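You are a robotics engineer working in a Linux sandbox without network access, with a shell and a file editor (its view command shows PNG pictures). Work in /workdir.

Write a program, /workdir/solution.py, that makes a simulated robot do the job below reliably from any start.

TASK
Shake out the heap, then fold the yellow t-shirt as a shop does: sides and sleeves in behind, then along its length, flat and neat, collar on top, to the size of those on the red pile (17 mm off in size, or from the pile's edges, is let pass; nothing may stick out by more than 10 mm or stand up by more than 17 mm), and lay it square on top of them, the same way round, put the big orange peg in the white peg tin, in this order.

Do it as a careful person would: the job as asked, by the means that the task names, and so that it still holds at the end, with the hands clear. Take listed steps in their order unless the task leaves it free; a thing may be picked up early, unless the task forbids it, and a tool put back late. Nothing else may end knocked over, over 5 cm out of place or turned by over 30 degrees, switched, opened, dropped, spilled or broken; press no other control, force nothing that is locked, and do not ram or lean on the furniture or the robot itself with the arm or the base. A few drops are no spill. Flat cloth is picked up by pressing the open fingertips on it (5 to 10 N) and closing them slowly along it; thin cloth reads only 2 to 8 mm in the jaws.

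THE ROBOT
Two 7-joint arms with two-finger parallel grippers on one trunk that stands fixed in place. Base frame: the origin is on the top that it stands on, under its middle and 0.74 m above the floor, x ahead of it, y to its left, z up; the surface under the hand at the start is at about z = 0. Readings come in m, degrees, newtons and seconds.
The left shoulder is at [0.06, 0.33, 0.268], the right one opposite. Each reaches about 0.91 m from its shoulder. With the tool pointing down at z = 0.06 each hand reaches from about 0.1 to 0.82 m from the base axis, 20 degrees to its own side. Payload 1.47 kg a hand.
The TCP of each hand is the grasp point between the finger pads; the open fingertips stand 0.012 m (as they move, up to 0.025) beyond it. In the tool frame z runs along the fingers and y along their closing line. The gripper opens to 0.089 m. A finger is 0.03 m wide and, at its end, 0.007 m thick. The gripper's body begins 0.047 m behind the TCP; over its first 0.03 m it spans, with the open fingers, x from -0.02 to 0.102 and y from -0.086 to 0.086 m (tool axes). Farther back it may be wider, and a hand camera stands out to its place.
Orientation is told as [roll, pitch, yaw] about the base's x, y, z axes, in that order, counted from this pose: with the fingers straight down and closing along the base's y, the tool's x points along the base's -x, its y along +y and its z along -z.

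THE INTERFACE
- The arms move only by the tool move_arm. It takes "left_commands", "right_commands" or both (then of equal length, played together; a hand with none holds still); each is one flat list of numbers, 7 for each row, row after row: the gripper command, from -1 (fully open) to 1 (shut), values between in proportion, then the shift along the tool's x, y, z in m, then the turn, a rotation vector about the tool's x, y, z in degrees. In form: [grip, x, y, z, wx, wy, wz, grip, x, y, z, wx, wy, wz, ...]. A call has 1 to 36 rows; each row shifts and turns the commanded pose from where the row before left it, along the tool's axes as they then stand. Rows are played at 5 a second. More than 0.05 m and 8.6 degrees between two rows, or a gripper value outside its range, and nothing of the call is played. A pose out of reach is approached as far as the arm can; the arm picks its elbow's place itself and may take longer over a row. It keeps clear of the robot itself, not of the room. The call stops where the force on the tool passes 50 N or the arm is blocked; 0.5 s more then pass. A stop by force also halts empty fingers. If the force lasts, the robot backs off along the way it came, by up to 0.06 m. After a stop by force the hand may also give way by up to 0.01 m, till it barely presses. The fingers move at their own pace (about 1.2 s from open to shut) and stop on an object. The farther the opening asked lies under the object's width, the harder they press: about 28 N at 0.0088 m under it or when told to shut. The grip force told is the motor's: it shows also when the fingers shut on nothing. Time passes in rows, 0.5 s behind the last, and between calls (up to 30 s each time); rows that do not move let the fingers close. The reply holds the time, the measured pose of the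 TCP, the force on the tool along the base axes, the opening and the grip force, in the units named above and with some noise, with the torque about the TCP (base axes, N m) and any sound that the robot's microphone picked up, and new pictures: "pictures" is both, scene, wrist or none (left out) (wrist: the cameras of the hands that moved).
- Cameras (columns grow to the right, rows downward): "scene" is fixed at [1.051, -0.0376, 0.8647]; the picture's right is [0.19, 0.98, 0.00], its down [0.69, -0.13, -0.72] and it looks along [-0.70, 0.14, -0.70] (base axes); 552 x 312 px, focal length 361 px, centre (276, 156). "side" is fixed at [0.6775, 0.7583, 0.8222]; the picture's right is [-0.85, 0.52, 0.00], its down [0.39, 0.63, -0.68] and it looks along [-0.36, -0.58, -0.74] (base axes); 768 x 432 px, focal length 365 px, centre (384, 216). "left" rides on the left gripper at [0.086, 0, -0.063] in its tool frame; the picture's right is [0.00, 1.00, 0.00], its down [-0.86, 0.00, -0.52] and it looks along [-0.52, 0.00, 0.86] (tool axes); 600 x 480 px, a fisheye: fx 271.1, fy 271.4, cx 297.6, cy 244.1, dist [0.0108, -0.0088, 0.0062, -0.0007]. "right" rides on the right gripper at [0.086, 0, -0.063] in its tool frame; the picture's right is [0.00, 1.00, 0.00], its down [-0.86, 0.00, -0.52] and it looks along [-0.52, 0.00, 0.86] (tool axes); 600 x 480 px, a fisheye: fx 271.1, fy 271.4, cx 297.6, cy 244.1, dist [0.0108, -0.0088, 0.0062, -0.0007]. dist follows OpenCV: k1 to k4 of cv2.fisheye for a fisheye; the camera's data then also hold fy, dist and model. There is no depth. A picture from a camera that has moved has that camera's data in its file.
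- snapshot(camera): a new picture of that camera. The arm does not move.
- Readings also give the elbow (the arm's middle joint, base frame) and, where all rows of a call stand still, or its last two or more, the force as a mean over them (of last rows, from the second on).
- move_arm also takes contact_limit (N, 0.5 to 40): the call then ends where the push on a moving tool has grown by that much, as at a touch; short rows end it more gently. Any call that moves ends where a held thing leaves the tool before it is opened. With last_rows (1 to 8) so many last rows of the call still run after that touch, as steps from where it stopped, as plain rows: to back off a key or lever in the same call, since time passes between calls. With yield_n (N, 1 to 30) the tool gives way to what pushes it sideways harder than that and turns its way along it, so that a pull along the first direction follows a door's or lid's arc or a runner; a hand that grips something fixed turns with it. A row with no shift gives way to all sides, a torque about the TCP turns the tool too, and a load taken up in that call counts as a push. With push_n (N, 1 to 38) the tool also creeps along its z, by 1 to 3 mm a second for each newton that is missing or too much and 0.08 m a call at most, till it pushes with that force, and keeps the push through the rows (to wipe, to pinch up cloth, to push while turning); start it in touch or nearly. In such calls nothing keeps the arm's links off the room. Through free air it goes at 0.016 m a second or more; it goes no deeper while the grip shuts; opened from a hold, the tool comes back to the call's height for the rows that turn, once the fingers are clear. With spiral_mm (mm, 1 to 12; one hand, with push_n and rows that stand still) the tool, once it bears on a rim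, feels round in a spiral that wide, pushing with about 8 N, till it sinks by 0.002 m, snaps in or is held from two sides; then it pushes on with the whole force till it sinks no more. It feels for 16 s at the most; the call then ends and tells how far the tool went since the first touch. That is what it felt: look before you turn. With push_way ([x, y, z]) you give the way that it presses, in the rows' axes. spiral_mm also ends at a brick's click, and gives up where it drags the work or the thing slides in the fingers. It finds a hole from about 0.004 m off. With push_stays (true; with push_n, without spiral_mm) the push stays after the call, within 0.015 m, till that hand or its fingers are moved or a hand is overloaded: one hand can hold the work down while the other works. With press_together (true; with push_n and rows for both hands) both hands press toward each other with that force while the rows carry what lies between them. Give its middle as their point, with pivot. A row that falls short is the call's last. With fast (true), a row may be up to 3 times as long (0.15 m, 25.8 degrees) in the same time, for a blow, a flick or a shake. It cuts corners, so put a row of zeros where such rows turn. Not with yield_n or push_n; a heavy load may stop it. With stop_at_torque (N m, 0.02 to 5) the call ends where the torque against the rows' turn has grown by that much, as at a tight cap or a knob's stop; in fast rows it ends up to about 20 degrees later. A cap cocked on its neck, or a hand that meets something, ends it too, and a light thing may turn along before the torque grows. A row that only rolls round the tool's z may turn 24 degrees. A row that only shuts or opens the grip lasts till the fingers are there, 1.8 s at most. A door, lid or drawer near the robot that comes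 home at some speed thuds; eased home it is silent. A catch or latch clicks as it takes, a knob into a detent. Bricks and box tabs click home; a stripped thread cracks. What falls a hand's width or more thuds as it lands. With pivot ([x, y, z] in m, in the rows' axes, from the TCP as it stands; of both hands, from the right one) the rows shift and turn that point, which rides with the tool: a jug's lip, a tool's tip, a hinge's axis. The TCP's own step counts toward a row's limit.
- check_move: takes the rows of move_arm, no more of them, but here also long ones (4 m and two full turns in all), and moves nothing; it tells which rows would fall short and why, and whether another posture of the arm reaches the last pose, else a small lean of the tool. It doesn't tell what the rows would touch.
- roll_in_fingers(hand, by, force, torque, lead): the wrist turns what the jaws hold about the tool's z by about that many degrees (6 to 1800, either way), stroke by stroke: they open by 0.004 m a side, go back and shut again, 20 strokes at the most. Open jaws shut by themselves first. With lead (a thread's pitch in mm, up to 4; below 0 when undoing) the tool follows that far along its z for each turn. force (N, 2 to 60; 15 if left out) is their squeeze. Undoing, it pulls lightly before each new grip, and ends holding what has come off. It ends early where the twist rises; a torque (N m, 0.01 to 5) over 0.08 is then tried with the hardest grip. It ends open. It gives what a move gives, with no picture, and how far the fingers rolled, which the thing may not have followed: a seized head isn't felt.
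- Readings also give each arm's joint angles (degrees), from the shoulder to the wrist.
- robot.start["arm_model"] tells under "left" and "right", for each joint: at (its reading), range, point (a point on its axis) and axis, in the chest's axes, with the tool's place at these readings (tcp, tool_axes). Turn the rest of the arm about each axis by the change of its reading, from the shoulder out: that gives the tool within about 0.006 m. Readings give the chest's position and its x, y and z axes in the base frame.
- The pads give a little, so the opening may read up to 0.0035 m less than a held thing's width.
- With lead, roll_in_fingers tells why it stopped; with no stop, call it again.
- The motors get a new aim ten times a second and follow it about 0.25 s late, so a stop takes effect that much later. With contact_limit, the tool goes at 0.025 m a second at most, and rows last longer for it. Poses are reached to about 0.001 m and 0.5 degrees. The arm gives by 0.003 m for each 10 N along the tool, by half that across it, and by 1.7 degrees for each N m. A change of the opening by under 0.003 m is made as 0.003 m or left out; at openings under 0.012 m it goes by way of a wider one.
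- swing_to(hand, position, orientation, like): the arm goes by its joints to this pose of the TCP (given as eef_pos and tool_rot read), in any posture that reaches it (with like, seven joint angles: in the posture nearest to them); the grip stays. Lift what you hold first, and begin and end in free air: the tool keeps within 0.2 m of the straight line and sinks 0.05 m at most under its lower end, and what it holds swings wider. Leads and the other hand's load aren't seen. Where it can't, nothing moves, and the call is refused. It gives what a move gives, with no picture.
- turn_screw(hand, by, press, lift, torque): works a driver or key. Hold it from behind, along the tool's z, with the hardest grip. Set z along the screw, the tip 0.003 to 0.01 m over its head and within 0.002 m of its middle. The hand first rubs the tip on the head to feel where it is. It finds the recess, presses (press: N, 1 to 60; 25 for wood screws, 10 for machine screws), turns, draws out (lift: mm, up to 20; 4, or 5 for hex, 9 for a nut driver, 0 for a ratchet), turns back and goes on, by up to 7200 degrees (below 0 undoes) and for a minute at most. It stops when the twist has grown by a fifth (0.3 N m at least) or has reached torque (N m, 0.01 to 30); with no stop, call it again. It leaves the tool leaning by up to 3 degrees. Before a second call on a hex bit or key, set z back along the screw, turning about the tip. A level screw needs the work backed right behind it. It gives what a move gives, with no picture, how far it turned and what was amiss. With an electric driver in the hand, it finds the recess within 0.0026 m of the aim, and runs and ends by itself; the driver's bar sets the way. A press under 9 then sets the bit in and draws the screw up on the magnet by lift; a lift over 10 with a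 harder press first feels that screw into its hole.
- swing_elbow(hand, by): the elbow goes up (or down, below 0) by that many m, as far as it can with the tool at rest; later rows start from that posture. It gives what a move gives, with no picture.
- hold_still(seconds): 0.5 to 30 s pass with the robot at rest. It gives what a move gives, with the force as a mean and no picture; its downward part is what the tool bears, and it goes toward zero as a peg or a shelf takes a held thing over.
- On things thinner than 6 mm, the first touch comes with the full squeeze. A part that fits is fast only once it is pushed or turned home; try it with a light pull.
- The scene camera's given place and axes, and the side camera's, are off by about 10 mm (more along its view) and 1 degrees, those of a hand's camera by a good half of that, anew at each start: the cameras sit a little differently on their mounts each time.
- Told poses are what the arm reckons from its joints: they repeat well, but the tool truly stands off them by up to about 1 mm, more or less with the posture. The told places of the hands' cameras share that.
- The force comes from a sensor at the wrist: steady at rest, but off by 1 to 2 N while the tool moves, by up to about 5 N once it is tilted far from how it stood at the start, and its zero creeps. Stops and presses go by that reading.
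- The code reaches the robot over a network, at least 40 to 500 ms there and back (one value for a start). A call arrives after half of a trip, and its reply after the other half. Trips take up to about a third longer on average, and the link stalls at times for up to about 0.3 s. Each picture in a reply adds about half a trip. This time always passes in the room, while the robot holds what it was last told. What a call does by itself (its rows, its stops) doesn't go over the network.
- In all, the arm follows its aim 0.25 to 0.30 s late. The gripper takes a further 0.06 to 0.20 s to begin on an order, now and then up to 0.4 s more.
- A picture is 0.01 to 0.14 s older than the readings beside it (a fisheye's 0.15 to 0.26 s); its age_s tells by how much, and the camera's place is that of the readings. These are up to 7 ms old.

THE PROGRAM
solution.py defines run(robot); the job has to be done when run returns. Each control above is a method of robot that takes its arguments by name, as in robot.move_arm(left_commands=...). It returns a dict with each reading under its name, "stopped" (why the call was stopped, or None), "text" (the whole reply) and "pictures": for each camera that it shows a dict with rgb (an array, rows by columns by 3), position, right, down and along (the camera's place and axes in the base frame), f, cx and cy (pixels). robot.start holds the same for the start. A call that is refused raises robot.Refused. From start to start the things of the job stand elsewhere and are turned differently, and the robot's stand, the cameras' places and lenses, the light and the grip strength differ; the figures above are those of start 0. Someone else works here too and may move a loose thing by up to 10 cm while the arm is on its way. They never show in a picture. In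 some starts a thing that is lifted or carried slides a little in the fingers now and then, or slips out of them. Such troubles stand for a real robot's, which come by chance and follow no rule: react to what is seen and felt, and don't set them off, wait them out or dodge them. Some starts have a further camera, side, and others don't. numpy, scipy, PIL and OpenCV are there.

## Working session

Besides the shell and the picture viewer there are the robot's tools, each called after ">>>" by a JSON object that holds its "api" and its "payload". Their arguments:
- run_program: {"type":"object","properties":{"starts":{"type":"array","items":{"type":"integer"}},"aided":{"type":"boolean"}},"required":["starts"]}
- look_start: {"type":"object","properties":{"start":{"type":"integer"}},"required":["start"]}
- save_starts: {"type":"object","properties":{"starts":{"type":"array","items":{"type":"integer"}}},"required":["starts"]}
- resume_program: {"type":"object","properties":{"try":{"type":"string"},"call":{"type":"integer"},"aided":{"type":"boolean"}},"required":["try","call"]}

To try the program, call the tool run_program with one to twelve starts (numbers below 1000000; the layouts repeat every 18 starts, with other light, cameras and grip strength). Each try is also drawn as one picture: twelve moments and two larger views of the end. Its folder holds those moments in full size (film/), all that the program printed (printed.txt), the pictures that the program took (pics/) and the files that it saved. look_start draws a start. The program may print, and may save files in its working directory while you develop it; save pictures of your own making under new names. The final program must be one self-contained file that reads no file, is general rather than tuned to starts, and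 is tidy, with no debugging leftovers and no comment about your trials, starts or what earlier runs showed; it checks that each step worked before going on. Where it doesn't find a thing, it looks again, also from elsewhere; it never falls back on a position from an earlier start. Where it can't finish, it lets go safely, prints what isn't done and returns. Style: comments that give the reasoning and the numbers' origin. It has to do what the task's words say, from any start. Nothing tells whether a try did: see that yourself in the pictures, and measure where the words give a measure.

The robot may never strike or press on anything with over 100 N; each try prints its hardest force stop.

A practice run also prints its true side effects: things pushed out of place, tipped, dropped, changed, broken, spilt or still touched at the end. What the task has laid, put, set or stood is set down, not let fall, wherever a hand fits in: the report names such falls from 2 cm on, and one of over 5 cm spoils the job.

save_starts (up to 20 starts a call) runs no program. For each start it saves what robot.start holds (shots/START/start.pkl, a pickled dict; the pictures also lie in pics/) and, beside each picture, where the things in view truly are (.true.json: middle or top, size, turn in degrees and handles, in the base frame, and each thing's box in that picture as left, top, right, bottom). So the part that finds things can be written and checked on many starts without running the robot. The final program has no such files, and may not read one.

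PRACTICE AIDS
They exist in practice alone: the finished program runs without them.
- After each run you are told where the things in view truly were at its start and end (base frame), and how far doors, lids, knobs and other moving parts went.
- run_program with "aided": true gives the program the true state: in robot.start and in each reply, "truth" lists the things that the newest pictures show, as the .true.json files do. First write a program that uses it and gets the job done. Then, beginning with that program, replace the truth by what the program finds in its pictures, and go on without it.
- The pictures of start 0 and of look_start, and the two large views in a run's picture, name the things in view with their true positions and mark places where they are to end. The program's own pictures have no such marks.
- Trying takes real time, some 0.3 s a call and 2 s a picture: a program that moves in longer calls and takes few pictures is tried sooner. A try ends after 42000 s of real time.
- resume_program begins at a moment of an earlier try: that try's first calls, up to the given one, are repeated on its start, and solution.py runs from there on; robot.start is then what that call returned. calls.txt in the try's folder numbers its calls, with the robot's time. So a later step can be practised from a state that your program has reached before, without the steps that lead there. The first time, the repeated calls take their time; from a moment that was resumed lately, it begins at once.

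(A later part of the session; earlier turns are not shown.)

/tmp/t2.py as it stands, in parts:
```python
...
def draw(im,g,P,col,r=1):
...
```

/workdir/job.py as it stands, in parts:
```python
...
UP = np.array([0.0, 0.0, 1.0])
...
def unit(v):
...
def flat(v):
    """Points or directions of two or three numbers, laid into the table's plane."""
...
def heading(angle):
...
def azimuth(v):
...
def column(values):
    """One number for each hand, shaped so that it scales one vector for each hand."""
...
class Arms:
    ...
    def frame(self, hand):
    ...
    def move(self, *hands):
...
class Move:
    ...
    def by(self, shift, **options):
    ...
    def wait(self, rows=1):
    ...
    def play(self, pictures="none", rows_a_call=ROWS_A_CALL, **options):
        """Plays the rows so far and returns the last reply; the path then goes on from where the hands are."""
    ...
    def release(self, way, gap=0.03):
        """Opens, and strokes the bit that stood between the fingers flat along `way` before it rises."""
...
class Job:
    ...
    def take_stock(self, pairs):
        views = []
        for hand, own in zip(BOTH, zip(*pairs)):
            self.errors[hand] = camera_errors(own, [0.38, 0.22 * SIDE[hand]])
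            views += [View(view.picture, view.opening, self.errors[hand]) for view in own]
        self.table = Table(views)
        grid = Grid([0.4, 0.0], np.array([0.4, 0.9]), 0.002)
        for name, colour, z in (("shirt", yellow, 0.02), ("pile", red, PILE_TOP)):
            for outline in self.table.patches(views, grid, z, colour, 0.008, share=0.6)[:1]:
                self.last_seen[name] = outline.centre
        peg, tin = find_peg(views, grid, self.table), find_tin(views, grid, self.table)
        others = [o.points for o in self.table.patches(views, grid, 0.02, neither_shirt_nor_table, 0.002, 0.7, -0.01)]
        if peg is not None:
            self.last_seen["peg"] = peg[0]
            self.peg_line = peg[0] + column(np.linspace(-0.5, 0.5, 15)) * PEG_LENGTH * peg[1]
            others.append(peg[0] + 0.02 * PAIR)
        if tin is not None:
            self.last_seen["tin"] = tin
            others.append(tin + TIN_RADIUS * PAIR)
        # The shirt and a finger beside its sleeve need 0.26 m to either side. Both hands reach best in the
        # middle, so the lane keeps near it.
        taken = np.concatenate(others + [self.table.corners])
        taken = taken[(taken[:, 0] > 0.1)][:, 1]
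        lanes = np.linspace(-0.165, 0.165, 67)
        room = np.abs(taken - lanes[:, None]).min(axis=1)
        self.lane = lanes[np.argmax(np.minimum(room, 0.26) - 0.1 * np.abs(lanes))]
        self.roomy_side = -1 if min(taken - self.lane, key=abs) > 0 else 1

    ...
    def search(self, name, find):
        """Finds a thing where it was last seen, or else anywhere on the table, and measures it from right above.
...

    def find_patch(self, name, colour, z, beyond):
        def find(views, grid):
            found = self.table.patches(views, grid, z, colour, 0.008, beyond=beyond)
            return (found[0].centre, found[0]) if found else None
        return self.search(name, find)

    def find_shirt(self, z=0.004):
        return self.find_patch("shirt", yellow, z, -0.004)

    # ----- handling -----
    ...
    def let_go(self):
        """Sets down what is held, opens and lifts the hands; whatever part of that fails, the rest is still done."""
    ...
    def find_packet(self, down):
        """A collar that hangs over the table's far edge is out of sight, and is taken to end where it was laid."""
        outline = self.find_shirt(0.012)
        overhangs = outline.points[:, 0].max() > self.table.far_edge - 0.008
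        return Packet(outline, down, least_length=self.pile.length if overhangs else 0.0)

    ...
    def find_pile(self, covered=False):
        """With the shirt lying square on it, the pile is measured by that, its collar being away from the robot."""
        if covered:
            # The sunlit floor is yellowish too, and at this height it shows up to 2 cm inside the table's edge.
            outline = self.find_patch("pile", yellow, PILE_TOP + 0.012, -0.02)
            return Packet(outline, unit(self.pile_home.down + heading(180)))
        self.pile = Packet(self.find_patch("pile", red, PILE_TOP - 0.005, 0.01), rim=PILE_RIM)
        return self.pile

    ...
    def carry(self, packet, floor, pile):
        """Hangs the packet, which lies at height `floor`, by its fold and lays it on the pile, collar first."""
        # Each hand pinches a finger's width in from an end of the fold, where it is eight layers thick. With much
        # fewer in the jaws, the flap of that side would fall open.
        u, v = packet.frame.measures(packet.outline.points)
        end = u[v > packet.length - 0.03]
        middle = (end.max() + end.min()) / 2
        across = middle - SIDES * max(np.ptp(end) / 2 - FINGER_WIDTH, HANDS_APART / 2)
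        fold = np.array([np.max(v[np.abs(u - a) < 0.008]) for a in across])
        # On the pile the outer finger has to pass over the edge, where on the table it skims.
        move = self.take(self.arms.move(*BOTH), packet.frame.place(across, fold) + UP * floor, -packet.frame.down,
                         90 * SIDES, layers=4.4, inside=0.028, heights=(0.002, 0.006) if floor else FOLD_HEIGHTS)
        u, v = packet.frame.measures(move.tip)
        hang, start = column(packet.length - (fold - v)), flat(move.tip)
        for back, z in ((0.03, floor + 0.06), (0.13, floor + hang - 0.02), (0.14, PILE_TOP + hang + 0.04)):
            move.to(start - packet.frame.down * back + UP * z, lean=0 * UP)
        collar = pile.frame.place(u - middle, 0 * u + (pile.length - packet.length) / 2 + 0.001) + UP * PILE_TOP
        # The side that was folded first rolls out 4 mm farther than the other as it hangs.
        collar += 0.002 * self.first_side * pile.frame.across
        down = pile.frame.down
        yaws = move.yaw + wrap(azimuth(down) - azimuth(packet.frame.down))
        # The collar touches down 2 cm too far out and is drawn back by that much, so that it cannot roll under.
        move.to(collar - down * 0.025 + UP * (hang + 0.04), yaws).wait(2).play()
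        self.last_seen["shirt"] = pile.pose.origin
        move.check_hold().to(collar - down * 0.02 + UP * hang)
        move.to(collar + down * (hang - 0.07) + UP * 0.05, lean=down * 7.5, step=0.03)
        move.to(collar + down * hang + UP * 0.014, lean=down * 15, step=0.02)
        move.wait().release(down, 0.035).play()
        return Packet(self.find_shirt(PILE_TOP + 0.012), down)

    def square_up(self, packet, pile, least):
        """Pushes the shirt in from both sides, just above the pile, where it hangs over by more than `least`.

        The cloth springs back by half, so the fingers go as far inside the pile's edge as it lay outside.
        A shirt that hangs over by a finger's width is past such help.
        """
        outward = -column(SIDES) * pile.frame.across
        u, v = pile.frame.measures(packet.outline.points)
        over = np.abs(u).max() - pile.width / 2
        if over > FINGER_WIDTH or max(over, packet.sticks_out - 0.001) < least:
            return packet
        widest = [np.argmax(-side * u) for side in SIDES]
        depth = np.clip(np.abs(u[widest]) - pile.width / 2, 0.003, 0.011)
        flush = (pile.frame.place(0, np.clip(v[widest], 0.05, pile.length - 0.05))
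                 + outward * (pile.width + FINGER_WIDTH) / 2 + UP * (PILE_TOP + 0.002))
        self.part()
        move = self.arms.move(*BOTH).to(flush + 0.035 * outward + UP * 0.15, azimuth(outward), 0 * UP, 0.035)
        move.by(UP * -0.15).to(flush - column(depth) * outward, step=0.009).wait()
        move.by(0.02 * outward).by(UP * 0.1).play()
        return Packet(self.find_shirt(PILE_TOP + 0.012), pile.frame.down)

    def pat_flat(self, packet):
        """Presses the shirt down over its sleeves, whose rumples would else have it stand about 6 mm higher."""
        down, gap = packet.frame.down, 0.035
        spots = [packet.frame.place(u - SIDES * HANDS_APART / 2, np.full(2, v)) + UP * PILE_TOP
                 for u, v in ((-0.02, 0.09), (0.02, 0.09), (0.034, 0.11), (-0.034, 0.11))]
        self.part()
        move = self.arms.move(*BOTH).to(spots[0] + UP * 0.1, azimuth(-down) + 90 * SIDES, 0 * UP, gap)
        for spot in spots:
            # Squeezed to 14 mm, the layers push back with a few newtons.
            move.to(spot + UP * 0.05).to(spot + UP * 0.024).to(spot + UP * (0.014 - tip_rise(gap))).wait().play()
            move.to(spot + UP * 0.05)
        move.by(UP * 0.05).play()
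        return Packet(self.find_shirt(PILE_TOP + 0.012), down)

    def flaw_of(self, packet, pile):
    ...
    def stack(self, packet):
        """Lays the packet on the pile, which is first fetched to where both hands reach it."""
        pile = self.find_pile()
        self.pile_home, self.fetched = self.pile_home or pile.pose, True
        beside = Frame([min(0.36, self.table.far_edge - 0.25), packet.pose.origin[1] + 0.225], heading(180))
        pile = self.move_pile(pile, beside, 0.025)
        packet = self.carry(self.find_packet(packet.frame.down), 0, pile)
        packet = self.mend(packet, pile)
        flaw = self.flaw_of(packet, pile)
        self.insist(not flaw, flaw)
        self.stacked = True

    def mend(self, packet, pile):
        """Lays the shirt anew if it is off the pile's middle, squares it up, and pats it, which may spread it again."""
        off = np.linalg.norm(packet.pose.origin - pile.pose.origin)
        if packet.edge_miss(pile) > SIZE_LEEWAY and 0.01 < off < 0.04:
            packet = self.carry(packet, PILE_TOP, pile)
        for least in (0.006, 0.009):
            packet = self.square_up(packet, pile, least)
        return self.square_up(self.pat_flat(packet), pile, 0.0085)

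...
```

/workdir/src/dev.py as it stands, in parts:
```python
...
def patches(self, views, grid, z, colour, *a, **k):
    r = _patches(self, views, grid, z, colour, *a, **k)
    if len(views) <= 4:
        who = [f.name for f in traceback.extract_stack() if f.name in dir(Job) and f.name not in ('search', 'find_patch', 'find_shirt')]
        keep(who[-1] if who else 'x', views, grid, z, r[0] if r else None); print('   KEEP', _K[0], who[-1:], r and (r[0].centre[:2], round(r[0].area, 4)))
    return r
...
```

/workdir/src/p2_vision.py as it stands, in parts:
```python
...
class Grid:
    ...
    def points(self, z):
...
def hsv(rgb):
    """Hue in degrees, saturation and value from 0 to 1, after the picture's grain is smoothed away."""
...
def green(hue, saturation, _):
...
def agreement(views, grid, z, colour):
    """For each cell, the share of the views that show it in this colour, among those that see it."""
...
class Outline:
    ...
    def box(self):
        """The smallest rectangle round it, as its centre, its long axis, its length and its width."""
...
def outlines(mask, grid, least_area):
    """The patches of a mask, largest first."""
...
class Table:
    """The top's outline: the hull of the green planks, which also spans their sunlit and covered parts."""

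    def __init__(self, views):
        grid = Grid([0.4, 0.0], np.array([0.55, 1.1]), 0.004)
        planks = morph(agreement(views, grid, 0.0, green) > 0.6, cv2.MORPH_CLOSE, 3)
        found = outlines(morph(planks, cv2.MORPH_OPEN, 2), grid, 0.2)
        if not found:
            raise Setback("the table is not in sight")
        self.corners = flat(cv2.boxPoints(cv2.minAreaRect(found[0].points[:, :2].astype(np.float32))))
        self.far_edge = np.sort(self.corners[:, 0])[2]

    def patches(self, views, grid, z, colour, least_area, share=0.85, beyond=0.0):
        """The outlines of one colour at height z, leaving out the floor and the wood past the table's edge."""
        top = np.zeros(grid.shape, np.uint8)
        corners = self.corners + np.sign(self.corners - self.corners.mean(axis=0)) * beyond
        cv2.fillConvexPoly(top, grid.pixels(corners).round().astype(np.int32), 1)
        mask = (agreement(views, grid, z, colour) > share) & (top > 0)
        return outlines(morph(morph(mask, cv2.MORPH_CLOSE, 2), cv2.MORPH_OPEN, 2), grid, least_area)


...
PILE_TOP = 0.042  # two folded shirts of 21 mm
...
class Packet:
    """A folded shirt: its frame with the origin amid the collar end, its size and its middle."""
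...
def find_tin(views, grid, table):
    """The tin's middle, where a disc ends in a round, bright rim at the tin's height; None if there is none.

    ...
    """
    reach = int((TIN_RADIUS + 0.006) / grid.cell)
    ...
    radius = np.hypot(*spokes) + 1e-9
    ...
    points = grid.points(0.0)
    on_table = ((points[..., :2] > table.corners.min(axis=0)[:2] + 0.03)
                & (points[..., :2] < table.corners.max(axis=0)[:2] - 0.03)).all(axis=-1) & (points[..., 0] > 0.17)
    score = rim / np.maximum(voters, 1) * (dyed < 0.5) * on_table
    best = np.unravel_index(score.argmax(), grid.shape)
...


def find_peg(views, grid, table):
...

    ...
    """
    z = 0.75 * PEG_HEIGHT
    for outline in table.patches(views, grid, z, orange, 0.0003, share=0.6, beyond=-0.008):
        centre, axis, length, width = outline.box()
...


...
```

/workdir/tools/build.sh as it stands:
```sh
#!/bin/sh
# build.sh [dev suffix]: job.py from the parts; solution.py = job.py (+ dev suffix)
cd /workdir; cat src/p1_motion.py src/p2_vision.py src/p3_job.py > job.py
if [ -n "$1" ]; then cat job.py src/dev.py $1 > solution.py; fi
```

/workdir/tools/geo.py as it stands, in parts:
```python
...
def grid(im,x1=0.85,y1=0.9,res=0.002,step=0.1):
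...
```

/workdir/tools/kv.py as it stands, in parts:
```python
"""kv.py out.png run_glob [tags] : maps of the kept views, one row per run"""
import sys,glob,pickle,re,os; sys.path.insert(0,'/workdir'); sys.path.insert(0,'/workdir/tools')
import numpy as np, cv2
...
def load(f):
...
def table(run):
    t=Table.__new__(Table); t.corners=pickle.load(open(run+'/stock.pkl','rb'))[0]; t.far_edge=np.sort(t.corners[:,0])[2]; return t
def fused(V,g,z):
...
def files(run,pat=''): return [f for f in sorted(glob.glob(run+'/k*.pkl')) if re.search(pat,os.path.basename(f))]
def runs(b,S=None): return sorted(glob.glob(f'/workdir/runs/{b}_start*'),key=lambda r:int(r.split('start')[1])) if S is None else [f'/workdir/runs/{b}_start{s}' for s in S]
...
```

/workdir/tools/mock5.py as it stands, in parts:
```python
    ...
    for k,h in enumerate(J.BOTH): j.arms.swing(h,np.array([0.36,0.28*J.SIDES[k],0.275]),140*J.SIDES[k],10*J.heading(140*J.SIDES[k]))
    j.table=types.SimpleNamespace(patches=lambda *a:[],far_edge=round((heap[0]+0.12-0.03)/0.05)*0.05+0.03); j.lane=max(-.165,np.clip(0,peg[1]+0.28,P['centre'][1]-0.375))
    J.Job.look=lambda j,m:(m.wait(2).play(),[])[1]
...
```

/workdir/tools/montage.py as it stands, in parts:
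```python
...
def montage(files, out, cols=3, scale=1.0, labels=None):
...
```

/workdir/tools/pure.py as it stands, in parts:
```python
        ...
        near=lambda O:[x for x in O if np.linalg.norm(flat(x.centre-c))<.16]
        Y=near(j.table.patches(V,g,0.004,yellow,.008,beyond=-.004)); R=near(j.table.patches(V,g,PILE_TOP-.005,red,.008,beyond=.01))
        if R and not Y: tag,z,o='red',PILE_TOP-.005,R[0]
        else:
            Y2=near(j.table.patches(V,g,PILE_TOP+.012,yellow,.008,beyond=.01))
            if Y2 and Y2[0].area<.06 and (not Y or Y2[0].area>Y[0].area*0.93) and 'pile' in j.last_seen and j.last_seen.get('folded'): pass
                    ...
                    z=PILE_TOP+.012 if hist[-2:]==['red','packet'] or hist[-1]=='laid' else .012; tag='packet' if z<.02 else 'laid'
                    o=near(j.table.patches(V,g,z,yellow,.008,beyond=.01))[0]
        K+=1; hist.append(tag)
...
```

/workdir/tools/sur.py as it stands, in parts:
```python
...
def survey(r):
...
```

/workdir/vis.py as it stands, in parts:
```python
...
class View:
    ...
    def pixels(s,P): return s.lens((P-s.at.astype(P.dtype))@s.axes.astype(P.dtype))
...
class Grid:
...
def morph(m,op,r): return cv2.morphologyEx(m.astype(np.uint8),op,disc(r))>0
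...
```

View /workdir/view/a.png

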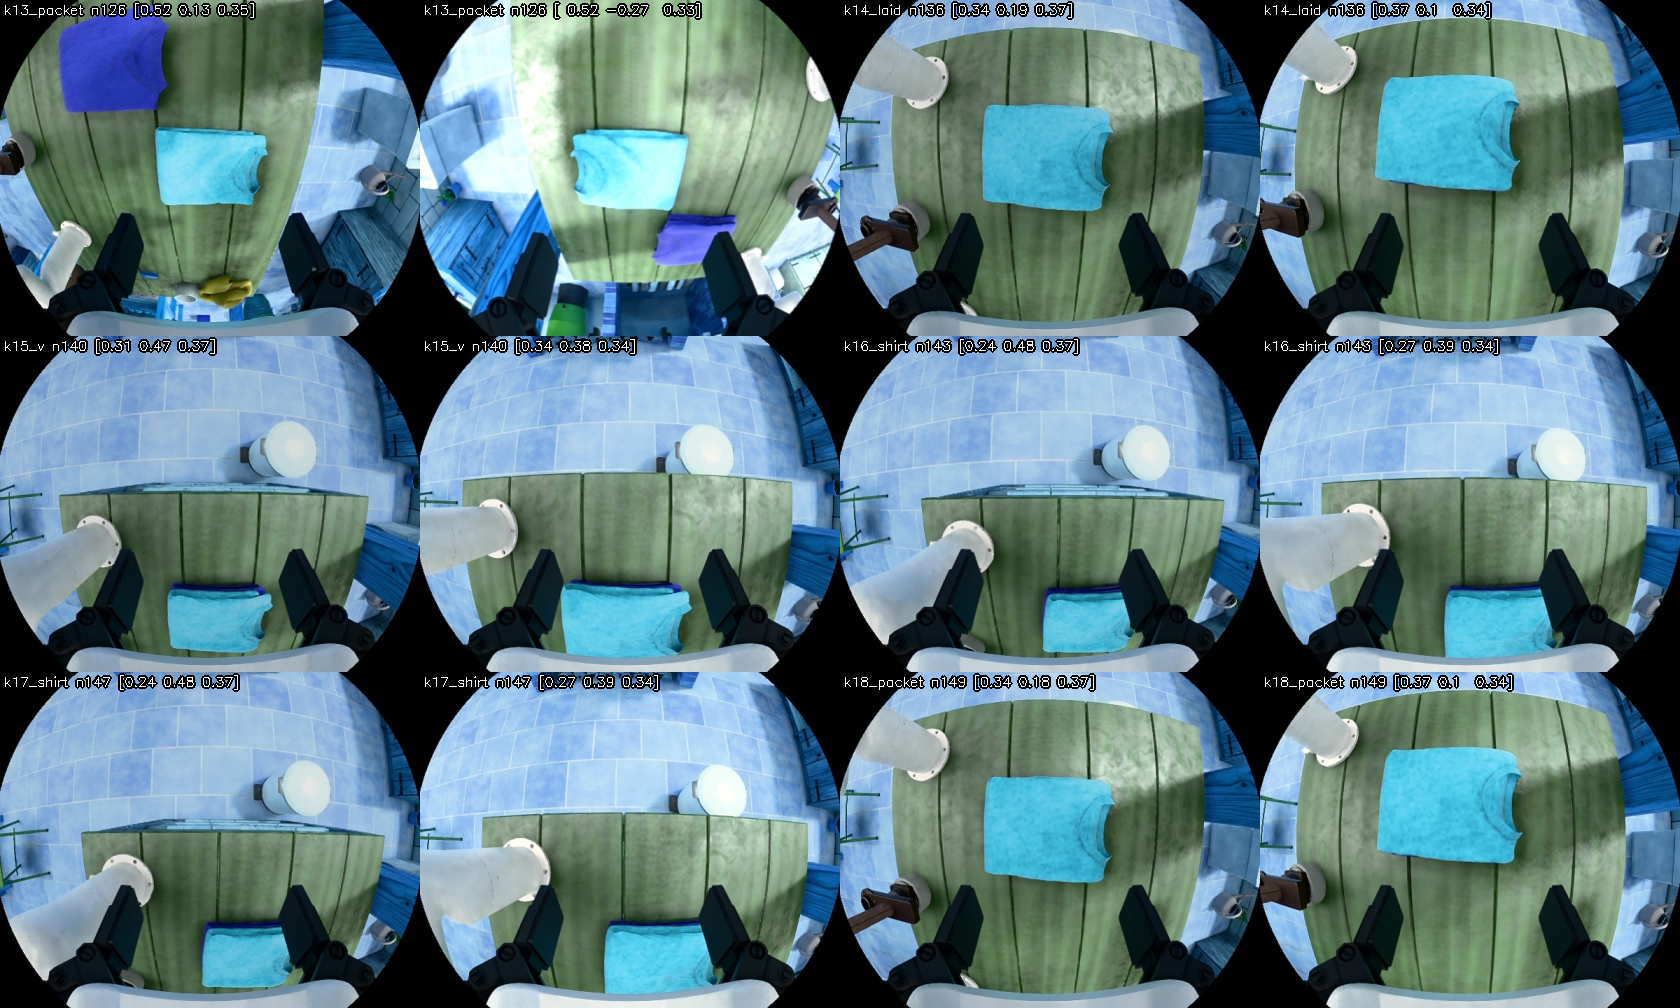

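```bash
cd /workdir/tools; cat > /tmp/v430.py <<'E'
import sys; sys.path.insert(0,'/workdir/tools')
from kv import *
r=runs('034',[430])[0]; F=files(r); ims=[];L=[]; t=table(r); print(t.corners, pickle.load(open(r+'/stock.pkl','rb'))[1])
for f,c in zip(F[13:17],([.344,.157],[.31,.44],[.24,.45],[.24,.45])):
    d=load(f); g=Grid(c,np.array([.36,.42]),.0015); z=PILE_TOP+.012
    O=t.patches(d['V'],g,z,yellow,.008,beyond=-.004); print(os.path.basename(f),[(o.centre[:2],round(o.area,4),np.round(o.box()[2:],3)) for o in O])
    im=fused(d['V'],g,z)
    for o in O: cv2.polylines(im,[g.pixels(o.points).round().astype(np.int32)],True,(255,0,0),2)
    cv2.polylines(im,[g.pixels(t.corners).round().astype(np.int32)],True,(0,0,255),1)
    ims.append(im); L.append(os.path.basename(f))
    h,s,v=hsv(d['V'][0].rgb); print(' floor',np.percentile(h[20:60,200:400],[10,50,90]),np.percentile(s[20:60,200:400],[10,50,90]),np.percentile(v[20:60,200:400],[10,50,90]))
montage(ims,'/workdir/view/a.png',2,1.0,L)
E
python3 /tmp/v430.py
```

```text
[[-0.05   0.484  0.   ]
 [-0.05  -0.775  0.   ]
 [ 0.736 -0.775  0.   ]
 [ 0.736  0.484  0.   ]] {'left': array([-0.002, -0.001, -0.   ,  0.003,  0.006, -0.004, -0.098]), 'right': array([-0.001, -0.008,  0.011,  0.001,  0.006, -0.001, -0.03 ])}
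k14_laid.pkl [(array([0.318, 0.442]), np.float64(0.0446), array([0.648, 0.078])), (array([0.336, 0.158]), np.float64(0.0375), array([0.224, 0.18 ]))]
 floor [ 28.     36.923 123.75 ] [0.196 0.257 0.345] [0.463 0.843 0.878]
k15_v.pkl [(array([0.117, 0.45 ]), np.float64(0.0165), array([0.437, 0.115])), (array([0.335, 0.21 ]), np.float64(0.0157), array([0.217, 0.084]))]
 floor [24.828 27.945 31.525] [0.269 0.346 0.415] [0.804 0.835 0.847]
k16_shirt.pkl [(array([0.096, 0.449]), np.float64(0.0143), array([0.377, 0.136])), (array([0.303, 0.215]), np.float64(0.0092), array([0.146, 0.072]))]
 floor [26.087 28.861 32.812] [0.257 0.34  0.412] [0.859 0.886 0.902]
k17_shirt.pkl [(array([0.098, 0.45 ]), np.float64(0.0144), array([0.377, 0.129])), (array([0.303, 0.213]), np.float64(0.0097), array([0.144, 0.076]))]
 floor [25.714 28.462 32.069] [0.263 0.341 0.415] [0.835 0.863 0.875]
```

View /workdir/view/a.png

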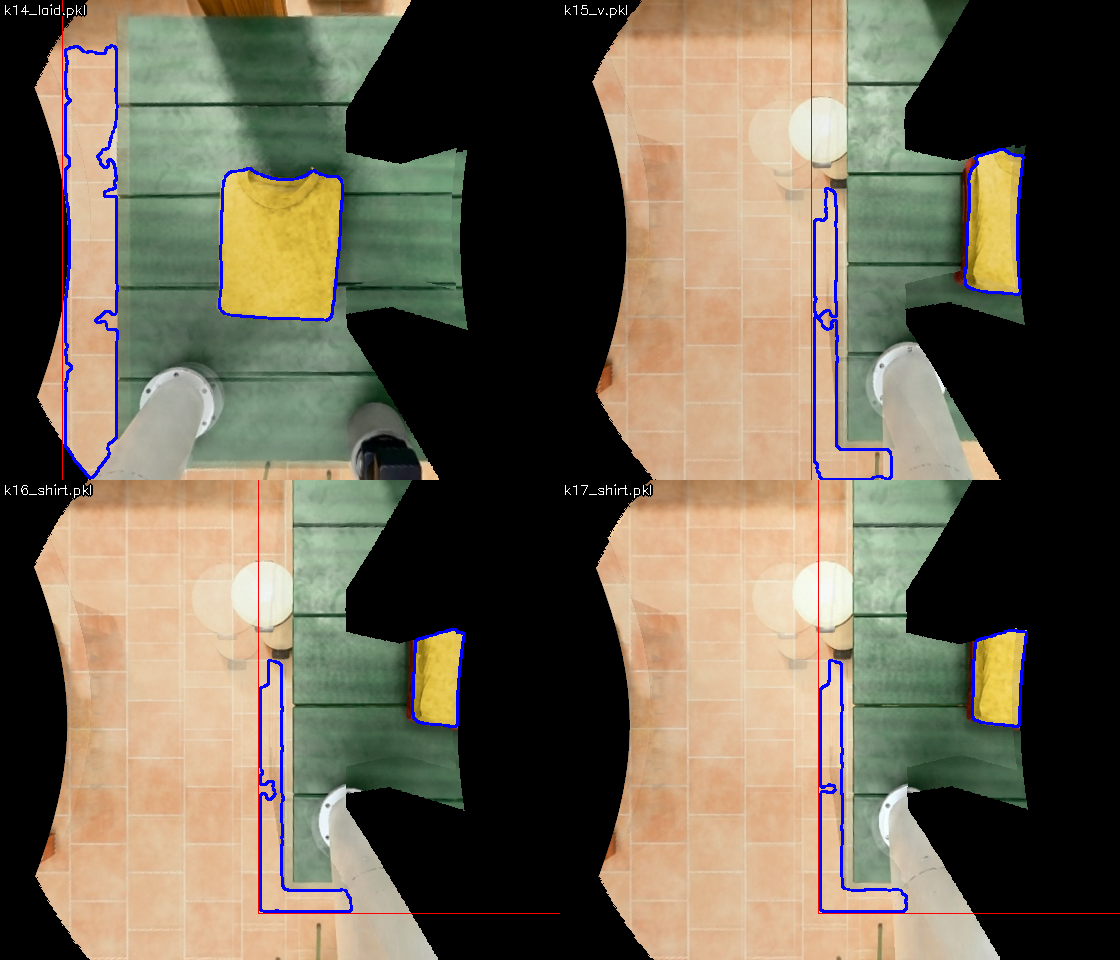

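```bash
cd /workdir/tools; cat > /tmp/tb.py <<'E'
import sys; sys.path.insert(0,'/workdir/tools')
from sur import *
import collections
D=collections.defaultdict(list)
for f in sorted(glob.glob('/workdir/runs/0[23]*/stock.pkl')):
    c=pickle.load(open(f,'rb'))[0]; s=int(f.split('start')[1].split('/')[0]); b=f.split('/')[3][:3]
    if int(b)<23: continue
    xs,ys=np.sort(c[:,0]),np.sort(c[:,1])
    D[s%18].append((b,s,np.array([xs[:2].mean(),xs[2:].mean(),ys[:2].mean(),ys[2:].mean()]),xs[3]-xs[2]))
for k in sorted(D):
    M=np.median([x[2] for x in D[k]],axis=0); print(k,M,len(D[k]),[(b,s,((v-M)*1e3).round().astype(int).tolist(),round(sk*1e3)) for b,s,v,sk in D[k] if np.abs(v-M).max()>.009 or sk>.012])
ims=[];L=[]
for r in runs('034'):
    V=survey(r); g=Grid([0.4,0.0],np.array([0.55,1.1]),0.004); a=agreement(V,g,0.0,green)
    pickle.dump(a,open(r+'/green.pkl','wb'))
    pl=morph(morph(a>0.6,cv2.MORPH_CLOSE,3),cv2.MORPH_OPEN,2)
    im=np.dstack([(a*160).astype(np.uint8)]*3); im[pl,1]=230
    cv2.polylines(im,[g.pixels(table(r).corners).round().astype(np.int32)],True,(0,0,255),1); ims.append(im); L.append(r[-3:])
r=runs('034',[416])[0]
montage(ims,'/workdir/view/a.png',3,1.0,L)
montage([draw(f,half=(.36,.42),cell=.0015)[0] for f in files(r)[13:14]+files(r)[19:20]],'/workdir/view/b.png',2,1.0,['14','20'])
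E
python3 /tmp/tb.py
```

```text
0 [-0.106  0.685 -0.529  0.684] 2 []
1 [-0.054  0.732 -0.524  0.684] 3 [('029', 343, [-20, 0, -3, 1], 4)]
2 [-0.146  0.636 -0.528  0.684] 4 []
3 [-0.096  0.738 -0.476  0.736] 3 [('028', 327, [28, 0, 0, 0], 0)]
4 [-0.058  0.737 -0.528  0.687] 5 [('023', 112, [-40, 6, -19, 0], 28)]
5 [-0.054  0.734 -0.676  0.536] 3 [('023', 113, [-92, 0, 0, 0], 2)]
6 [-0.054  0.734 -0.427  0.784] 6 []
7 [-0.103  0.685 -0.526  0.687] 5 [('023', 115, [-25, 7, -10, 6], 13)]
8 [-0.054  0.734 -0.676  0.536] 2 []
9 [-0.076  0.738 -0.676  0.539] 4 [('023', 117, [23, 5, -5, -1], 5), ('026', 207, [-23, -4, 0, -3], 0), ('028', 333, [-70, 0, 0, 5], 0), ('029', 351, [26, 0, 0, 1], 0)]
10 [-0.146  0.586 -0.427  0.784] 11 []
11 [-0.091  0.734 -0.776  0.437] 6 [('023', 119, [37, 0, 4, -1], 0), ('026', 119, [37, 2, 0, 2], 0), ('027', 317, [41, 0, 0, -1], 0), ('029', 353, [-37, 0, 0, 2], 1), ('032', 353, [-39, 1, 0, 1], 8), ('034', 425, [-56, -2, 0, -2], 6)]
12 [-0.109  0.685 -0.824  0.388] 7 [('026', 210, [-37, 1, -4, 0], 1), ('027', 300, [-37, -3, 4, 0], 0), ('028', 318, [-37, -2, 1, 0], 2)]
13 [-0.106  0.685 -0.828  0.388] 6 [('023', 121, [-41, 1, -3, 1], 9), ('028', 319, [-17, 1, 0, 1], 9)]
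14 [-0.146  0.634 -0.476  0.736] 3 []
15 [-0.055  0.735 -0.675  0.539] 3 [('034', 429, [-92, 0, 1, 4], 4)]
16 [-0.059  0.737 -0.779  0.437] 5 [('023', 124, [0, 7, 0, 39], 14), ('029', 358, [-89, 0, -5, 0], 11), ('032', 358, [-89, 0, -1, -2], 11), ('034', 430, [9, -1, 4, 47], 0)]
17 [-0.103  0.684 -0.427  0.784] 6 [('023', 125, [-26, -2, -1, 0], 0)]
```

View /workdir/view/a.png

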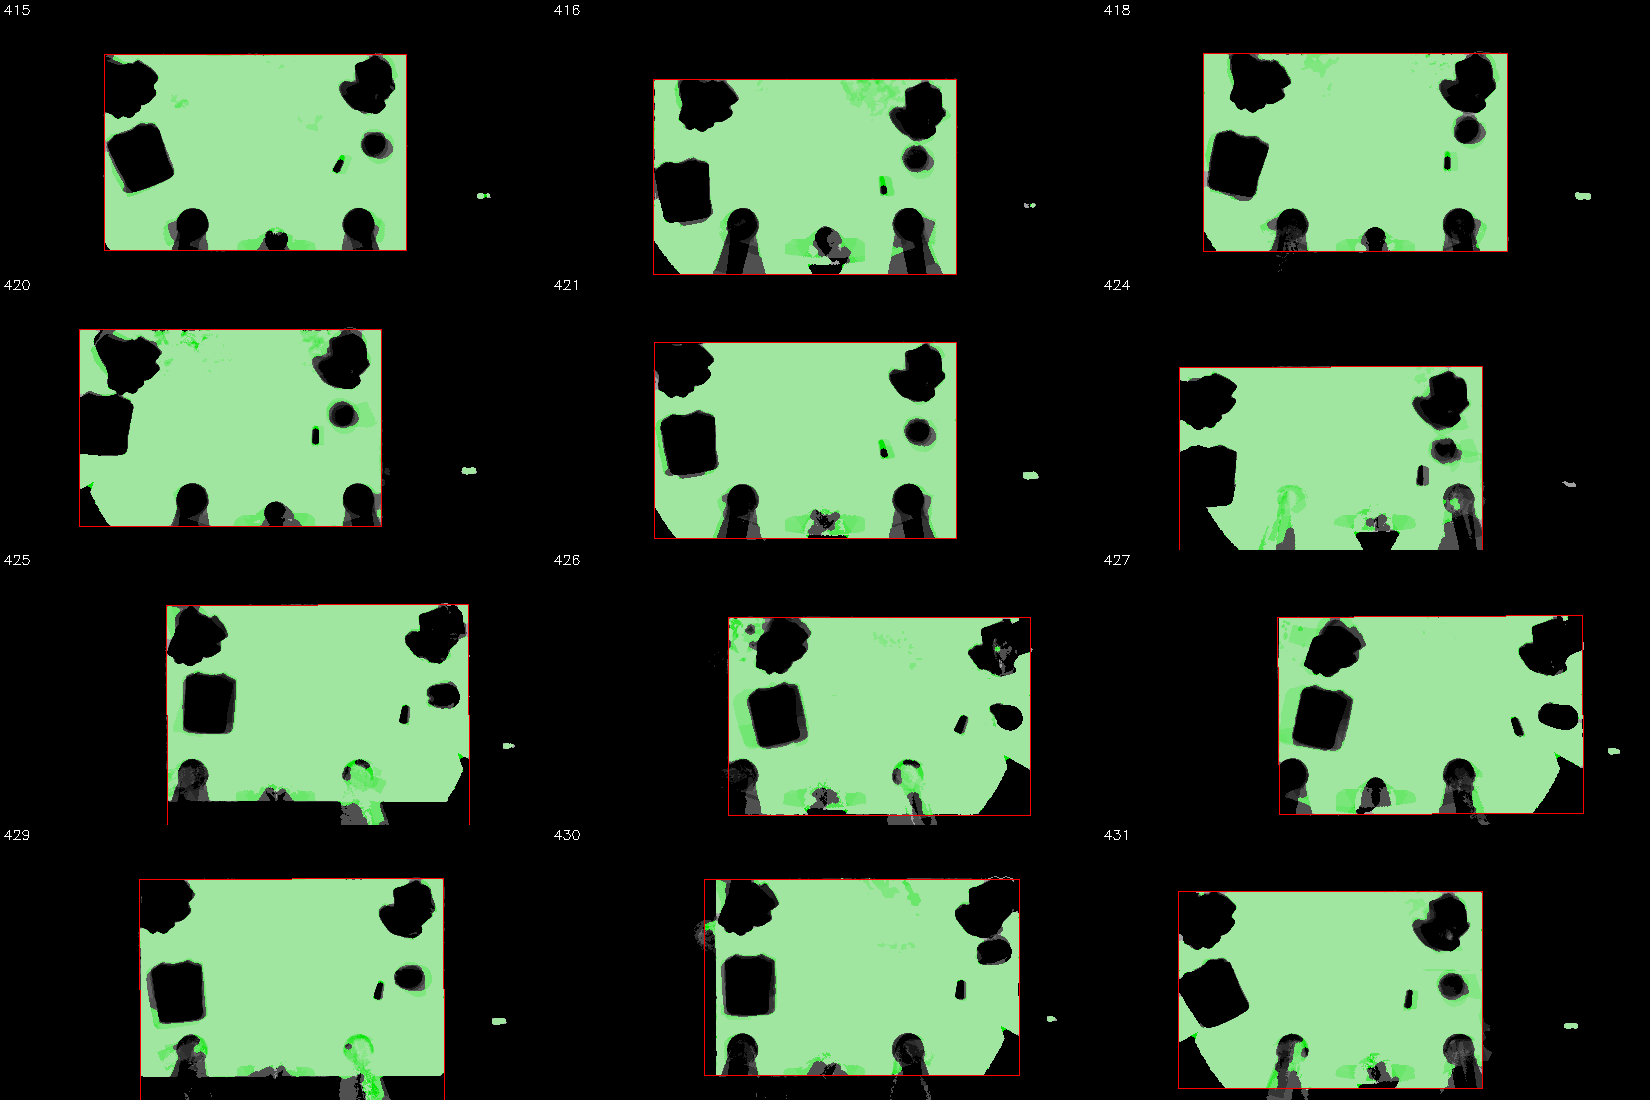

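View /workdir/view/b.png

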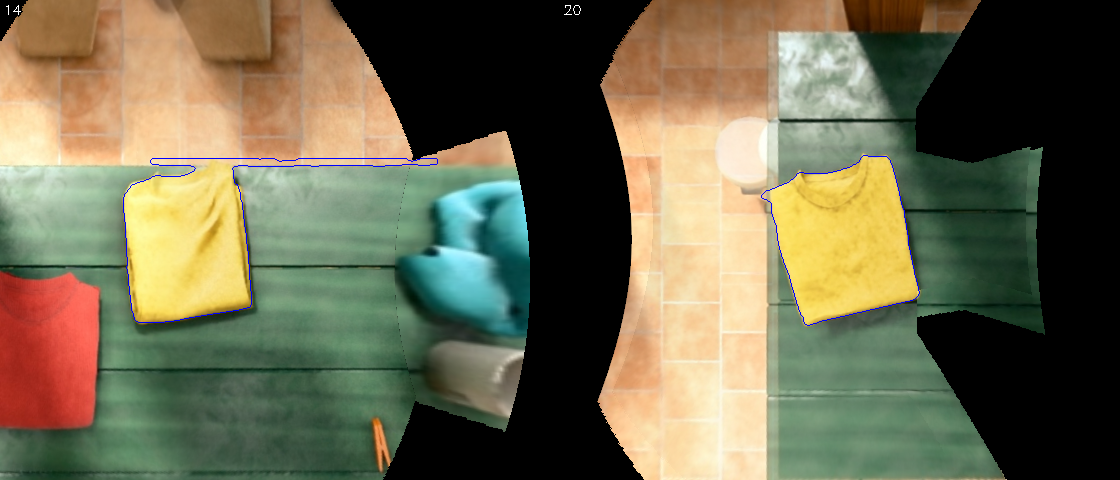

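```bash
cd /workdir; python3 - <<'E'
def sub(f,a,b):
    s=open(f).read(); assert s.count(a)==1,(f,a,s.count(a)); open(f,'w').write(s.replace(a,b))
J='src/p3_job.py'; V='src/p2_vision.py'
sub(V,'''    """The top's outline: the hull of the green planks, which also spans their sunlit and covered parts."""''',
      '''    """The top's outline: a rectangle round the green planks, which also spans their sunlit and covered parts."""''')
sub(V,'''        self.corners = flat(cv2.boxPoints(cv2.minAreaRect(found[0].points[:, :2].astype(np.float32))))
        self.far_edge = np.sort(self.corners[:, 0])[2]

    def patches(self, views, grid, z, colour, least_area, share=0.85, beyond=0.0):
        """The outlines of one colour at height z, leaving out the floor and the wood past the table's edge."""
        top = np.zeros(grid.shape, np.uint8)
        corners = self.corners + np.sign(self.corners - self.corners.mean(axis=0)) * beyond
        cv2.fillConvexPoly(top, grid.pixels(corners).round().astype(np.int32), 1)
        mask = (agreement(views, grid, z, colour) > share) & (top > 0)
        return outlines(morph(morph(mask, cv2.MORPH_CLOSE, 2), cv2.MORPH_OPEN, 2), grid, least_area)
''','''        # White things beside the table can look greenish, so each side is drawn where most of that edge lies.
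        self.normals = heading(azimuth(found[0].box()[1]) + np.arange(0, 360, 90))
        self.sides = np.zeros(4)
        for k, normal in enumerate(self.normals):
            out = found[0].points @ normal
            edge = (out > out.max() - 0.1) & (found[0].normals @ normal > 0.95)
            self.sides[k] = np.median(np.r_[out[edge], out.max()])
        middles = column(self.sides) * self.normals
        self.corners = middles + np.roll(middles, 1, axis=0)
        self.far_edge = np.sort(self.corners[:, 0])[2]

    def depth(self, places):
        """How far inside the top's edge these places lie."""
        return (self.sides - places @ self.normals.T).min(axis=-1)

    def patches(self, views, grid, z, colour, least_area, share=0.85, margin=0.0):
        """The outlines of one colour at height z, as far as they lie more than `margin` inside the table's edge."""
        mask = (agreement(views, grid, z, colour) > share) & (self.depth(grid.points(0.0)) > margin)
        return outlines(morph(morph(mask, cv2.MORPH_CLOSE, 2), cv2.MORPH_OPEN, 2), grid, least_area)

    def cloth(self, views, grid, z, colour, **options):
        """The largest patch that reaches well onto the table, or None.

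        The floor can have the shirts' colours. On a raised map it shows as a strip along the edge, up to 2.3 times
        as wide as the map is high, whereas even the heap reaches in by more than 0.15 m.
        """
        found = self.patches(views, grid, z, colour, 0.008, **options)
        return next((outline for outline in found if self.depth(outline.points).max() > 0.13), None)
''')
sub(V,'''    on_table = ((points[..., :2] > table.corners.min(axis=0)[:2] + 0.03)
                & (points[..., :2] < table.corners.max(axis=0)[:2] - 0.03)).all(axis=-1) & (points[..., 0] > 0.17)
''','''    on_table = (table.depth(points) > 0.03) & (points[..., 0] > 0.17)
''')
sub(V,"share=0.6, beyond=-0.008):","share=0.6, margin=0.008):")
sub(J,'''            for outline in self.table.patches(views, grid, z, colour, 0.008, share=0.6)[:1]:
                self.last_seen[name] = outline.centre
''','''            outline = self.table.cloth(views, grid, z, colour, share=0.6)
            if outline:
                self.last_seen[name] = outline.centre
''')
sub(J,"neither_shirt_nor_table, 0.002, 0.7, -0.01)]","neither_shirt_nor_table, 0.002, 0.7, 0.01)]")
sub(J,'''    def find_patch(self, name, colour, z, beyond):
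        def find(views, grid):
            found = self.table.patches(views, grid, z, colour, 0.008, beyond=beyond)
            return (found[0].centre, found[0]) if found else None
        return self.search(name, find)

    def find_shirt(self, z=0.004):
        return self.find_patch("shirt", yellow, z, -0.004)
''','''    def find_cloth(self, name, colour, z, margin):
        def find(views, grid):
            outline = self.table.cloth(views, grid, z, colour, margin=margin)
            return outline and (outline.centre, outline)
        return self.search(name, find)

    def find_shirt(self, z=0.004):
        """Seen from above the shirt, the floor shows inside the table's edge by up to half of the map's height."""
        return self.find_cloth("shirt", yellow, z, 0.002 + z / 2)

    def find_laid(self, pile):
        return Packet(self.find_shirt(PILE_TOP + 0.012), pile.frame.down)
''')
sub(J,'''        overhangs = outline.points[:, 0].max() > self.table.far_edge - 0.008
''','''        overhangs = self.table.depth(outline.points).min() < 0.011
''')
sub(J,'''            # The sunlit floor is yellowish too, and at this height it shows up to 2 cm inside the table's edge.
            outline = self.find_patch("pile", yellow, PILE_TOP + 0.012, -0.02)
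''','''            # Its place may be as little as 25 mm from the table's edge, which leaves 20 mm to keep the floor out.
            outline = self.find_cloth("pile", yellow, PILE_TOP + 0.012, 0.02)
''')
sub(J,'self.find_patch("pile", red, PILE_TOP - 0.005, 0.01)','self.find_cloth("pile", red, PILE_TOP - 0.005, -0.01)')
sub(J,'''        move.wait().release(down, 0.035).play()
        return Packet(self.find_shirt(PILE_TOP + 0.012), down)
''','''        move.wait().release(down, 0.035).play()
        return self.find_laid(pile)
''')
sub(J,'''        move.by(0.02 * outward).by(UP * 0.1).play()
        return Packet(self.find_shirt(PILE_TOP + 0.012), pile.frame.down)
''','''        move.by(0.02 * outward).by(UP * 0.1).play()
        return self.find_laid(pile)
''')
sub(J,"    def pat_flat(self, packet):","    def pat_flat(self, packet, pile):")
sub(J,'''        move.by(UP * 0.05).play()
        return Packet(self.find_shirt(PILE_TOP + 0.012), down)
''','''        move.by(UP * 0.05).play()
        return self.find_laid(pile)
''')
sub(J,"self.pat_flat(packet), pile, 0.0085)","self.pat_flat(packet, pile), pile, 0.0085)")
sub(J,'''        packet = self.mend(packet, pile)
        flaw''','''        try:
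            packet = self.mend(packet, pile)
        except Setback as setback:
            print(f"Judging the shirt as it lies, since {setback}.")
            self.let_go()
            packet = self.find_laid(pile)
        flaw''')
E
sh tools/build.sh; awk 'length>120{print FILENAME": "FNR}' job.py; grep -n "beyond=\|find_patch" job.py tools/{kv,pure,mock5,mock,fin,hs2,hm,lay,sur,pegt,pegt3}.py src/dev.py exp/dry.py
python3 - <<'E'
def sub(f,a,b):
    s=open(f).read(); assert a in s,(f,a); open(f,'w').write(s.replace(a,b))
sub('/workdir/tools/kv.py',"t.far_edge=np.sort(t.corners[:,0])[2]; return t","t.far_edge=np.sort(t.corners[:,0])[2]; c=flat(t.corners); m=(c+np.roll(c,1,0))/2; t.normals=unit(m-c.mean(0)); t.sides=(m*t.normals).sum(1); return t")
sub('/workdir/tools/pure.py',"beyond=-.004","margin=.004"); sub('/workdir/tools/pure.py',"red,.008,beyond=.01","red,.008,margin=-.01")
sub('/workdir/tools/pure.py',"PILE_TOP+.012,yellow,.008,beyond=.01","PILE_TOP+.012,yellow,.008,margin=.02"); sub('/workdir/tools/pure.py',"g,z,yellow,.008,beyond=.01","g,z,yellow,.008,margin=min(.02,.002+z/2)")
sub('/workdir/tools/pegt.py',"beyond=-0.008","margin=0.008")
sub('/workdir/tools/mock5.py',"patches=lambda *a:[],","patches=lambda *a:[],depth=lambda p:np.ones(len(p)),")
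sub('/workdir/src/dev.py',"'find_patch', 'find_shirt'","'find_cloth', 'find_shirt', 'find_laid', 'find_packet'")
E
python3 tools/mock5.py 0 6 10 12 16 17 2>&1 | grep -v "stance\|push"
```

```text
tools/pure.py:21:        Y=near(j.table.patches(V,g,0.004,yellow,.008,beyond=-.004)); R=near(j.table.patches(V,g,PILE_TOP-.005,red,.008,beyond=.01))
tools/pure.py:24:            Y2=near(j.table.patches(V,g,PILE_TOP+.012,yellow,.008,beyond=.01))
tools/pure.py:31:                    o=near(j.table.patches(V,g,z,yellow,.008,beyond=.01))[0]
tools/pegt.py:8:    for o in t.patches(V,g,PEG_HEIGHT*.75,col,0.0003,share=0.6,beyond=-0.008):
src/dev.py:35:        who = [f.name for f in traceback.extract_stack() if f.name in dir(Job) and f.name not in ('search', 'find_patch', 'find_shirt')]
== 0 lane 0.00
   clock 450 calls 200
== 6 lane 0.12
   clock 420 calls 187
== 10 lane 0.10
   clock 446 calls 200
== 12 lane -0.17
   clock 466 calls 206
== 16 lane -0.08
   clock 440 calls 195
== 17 lane 0.15
   clock 415 calls 183
```

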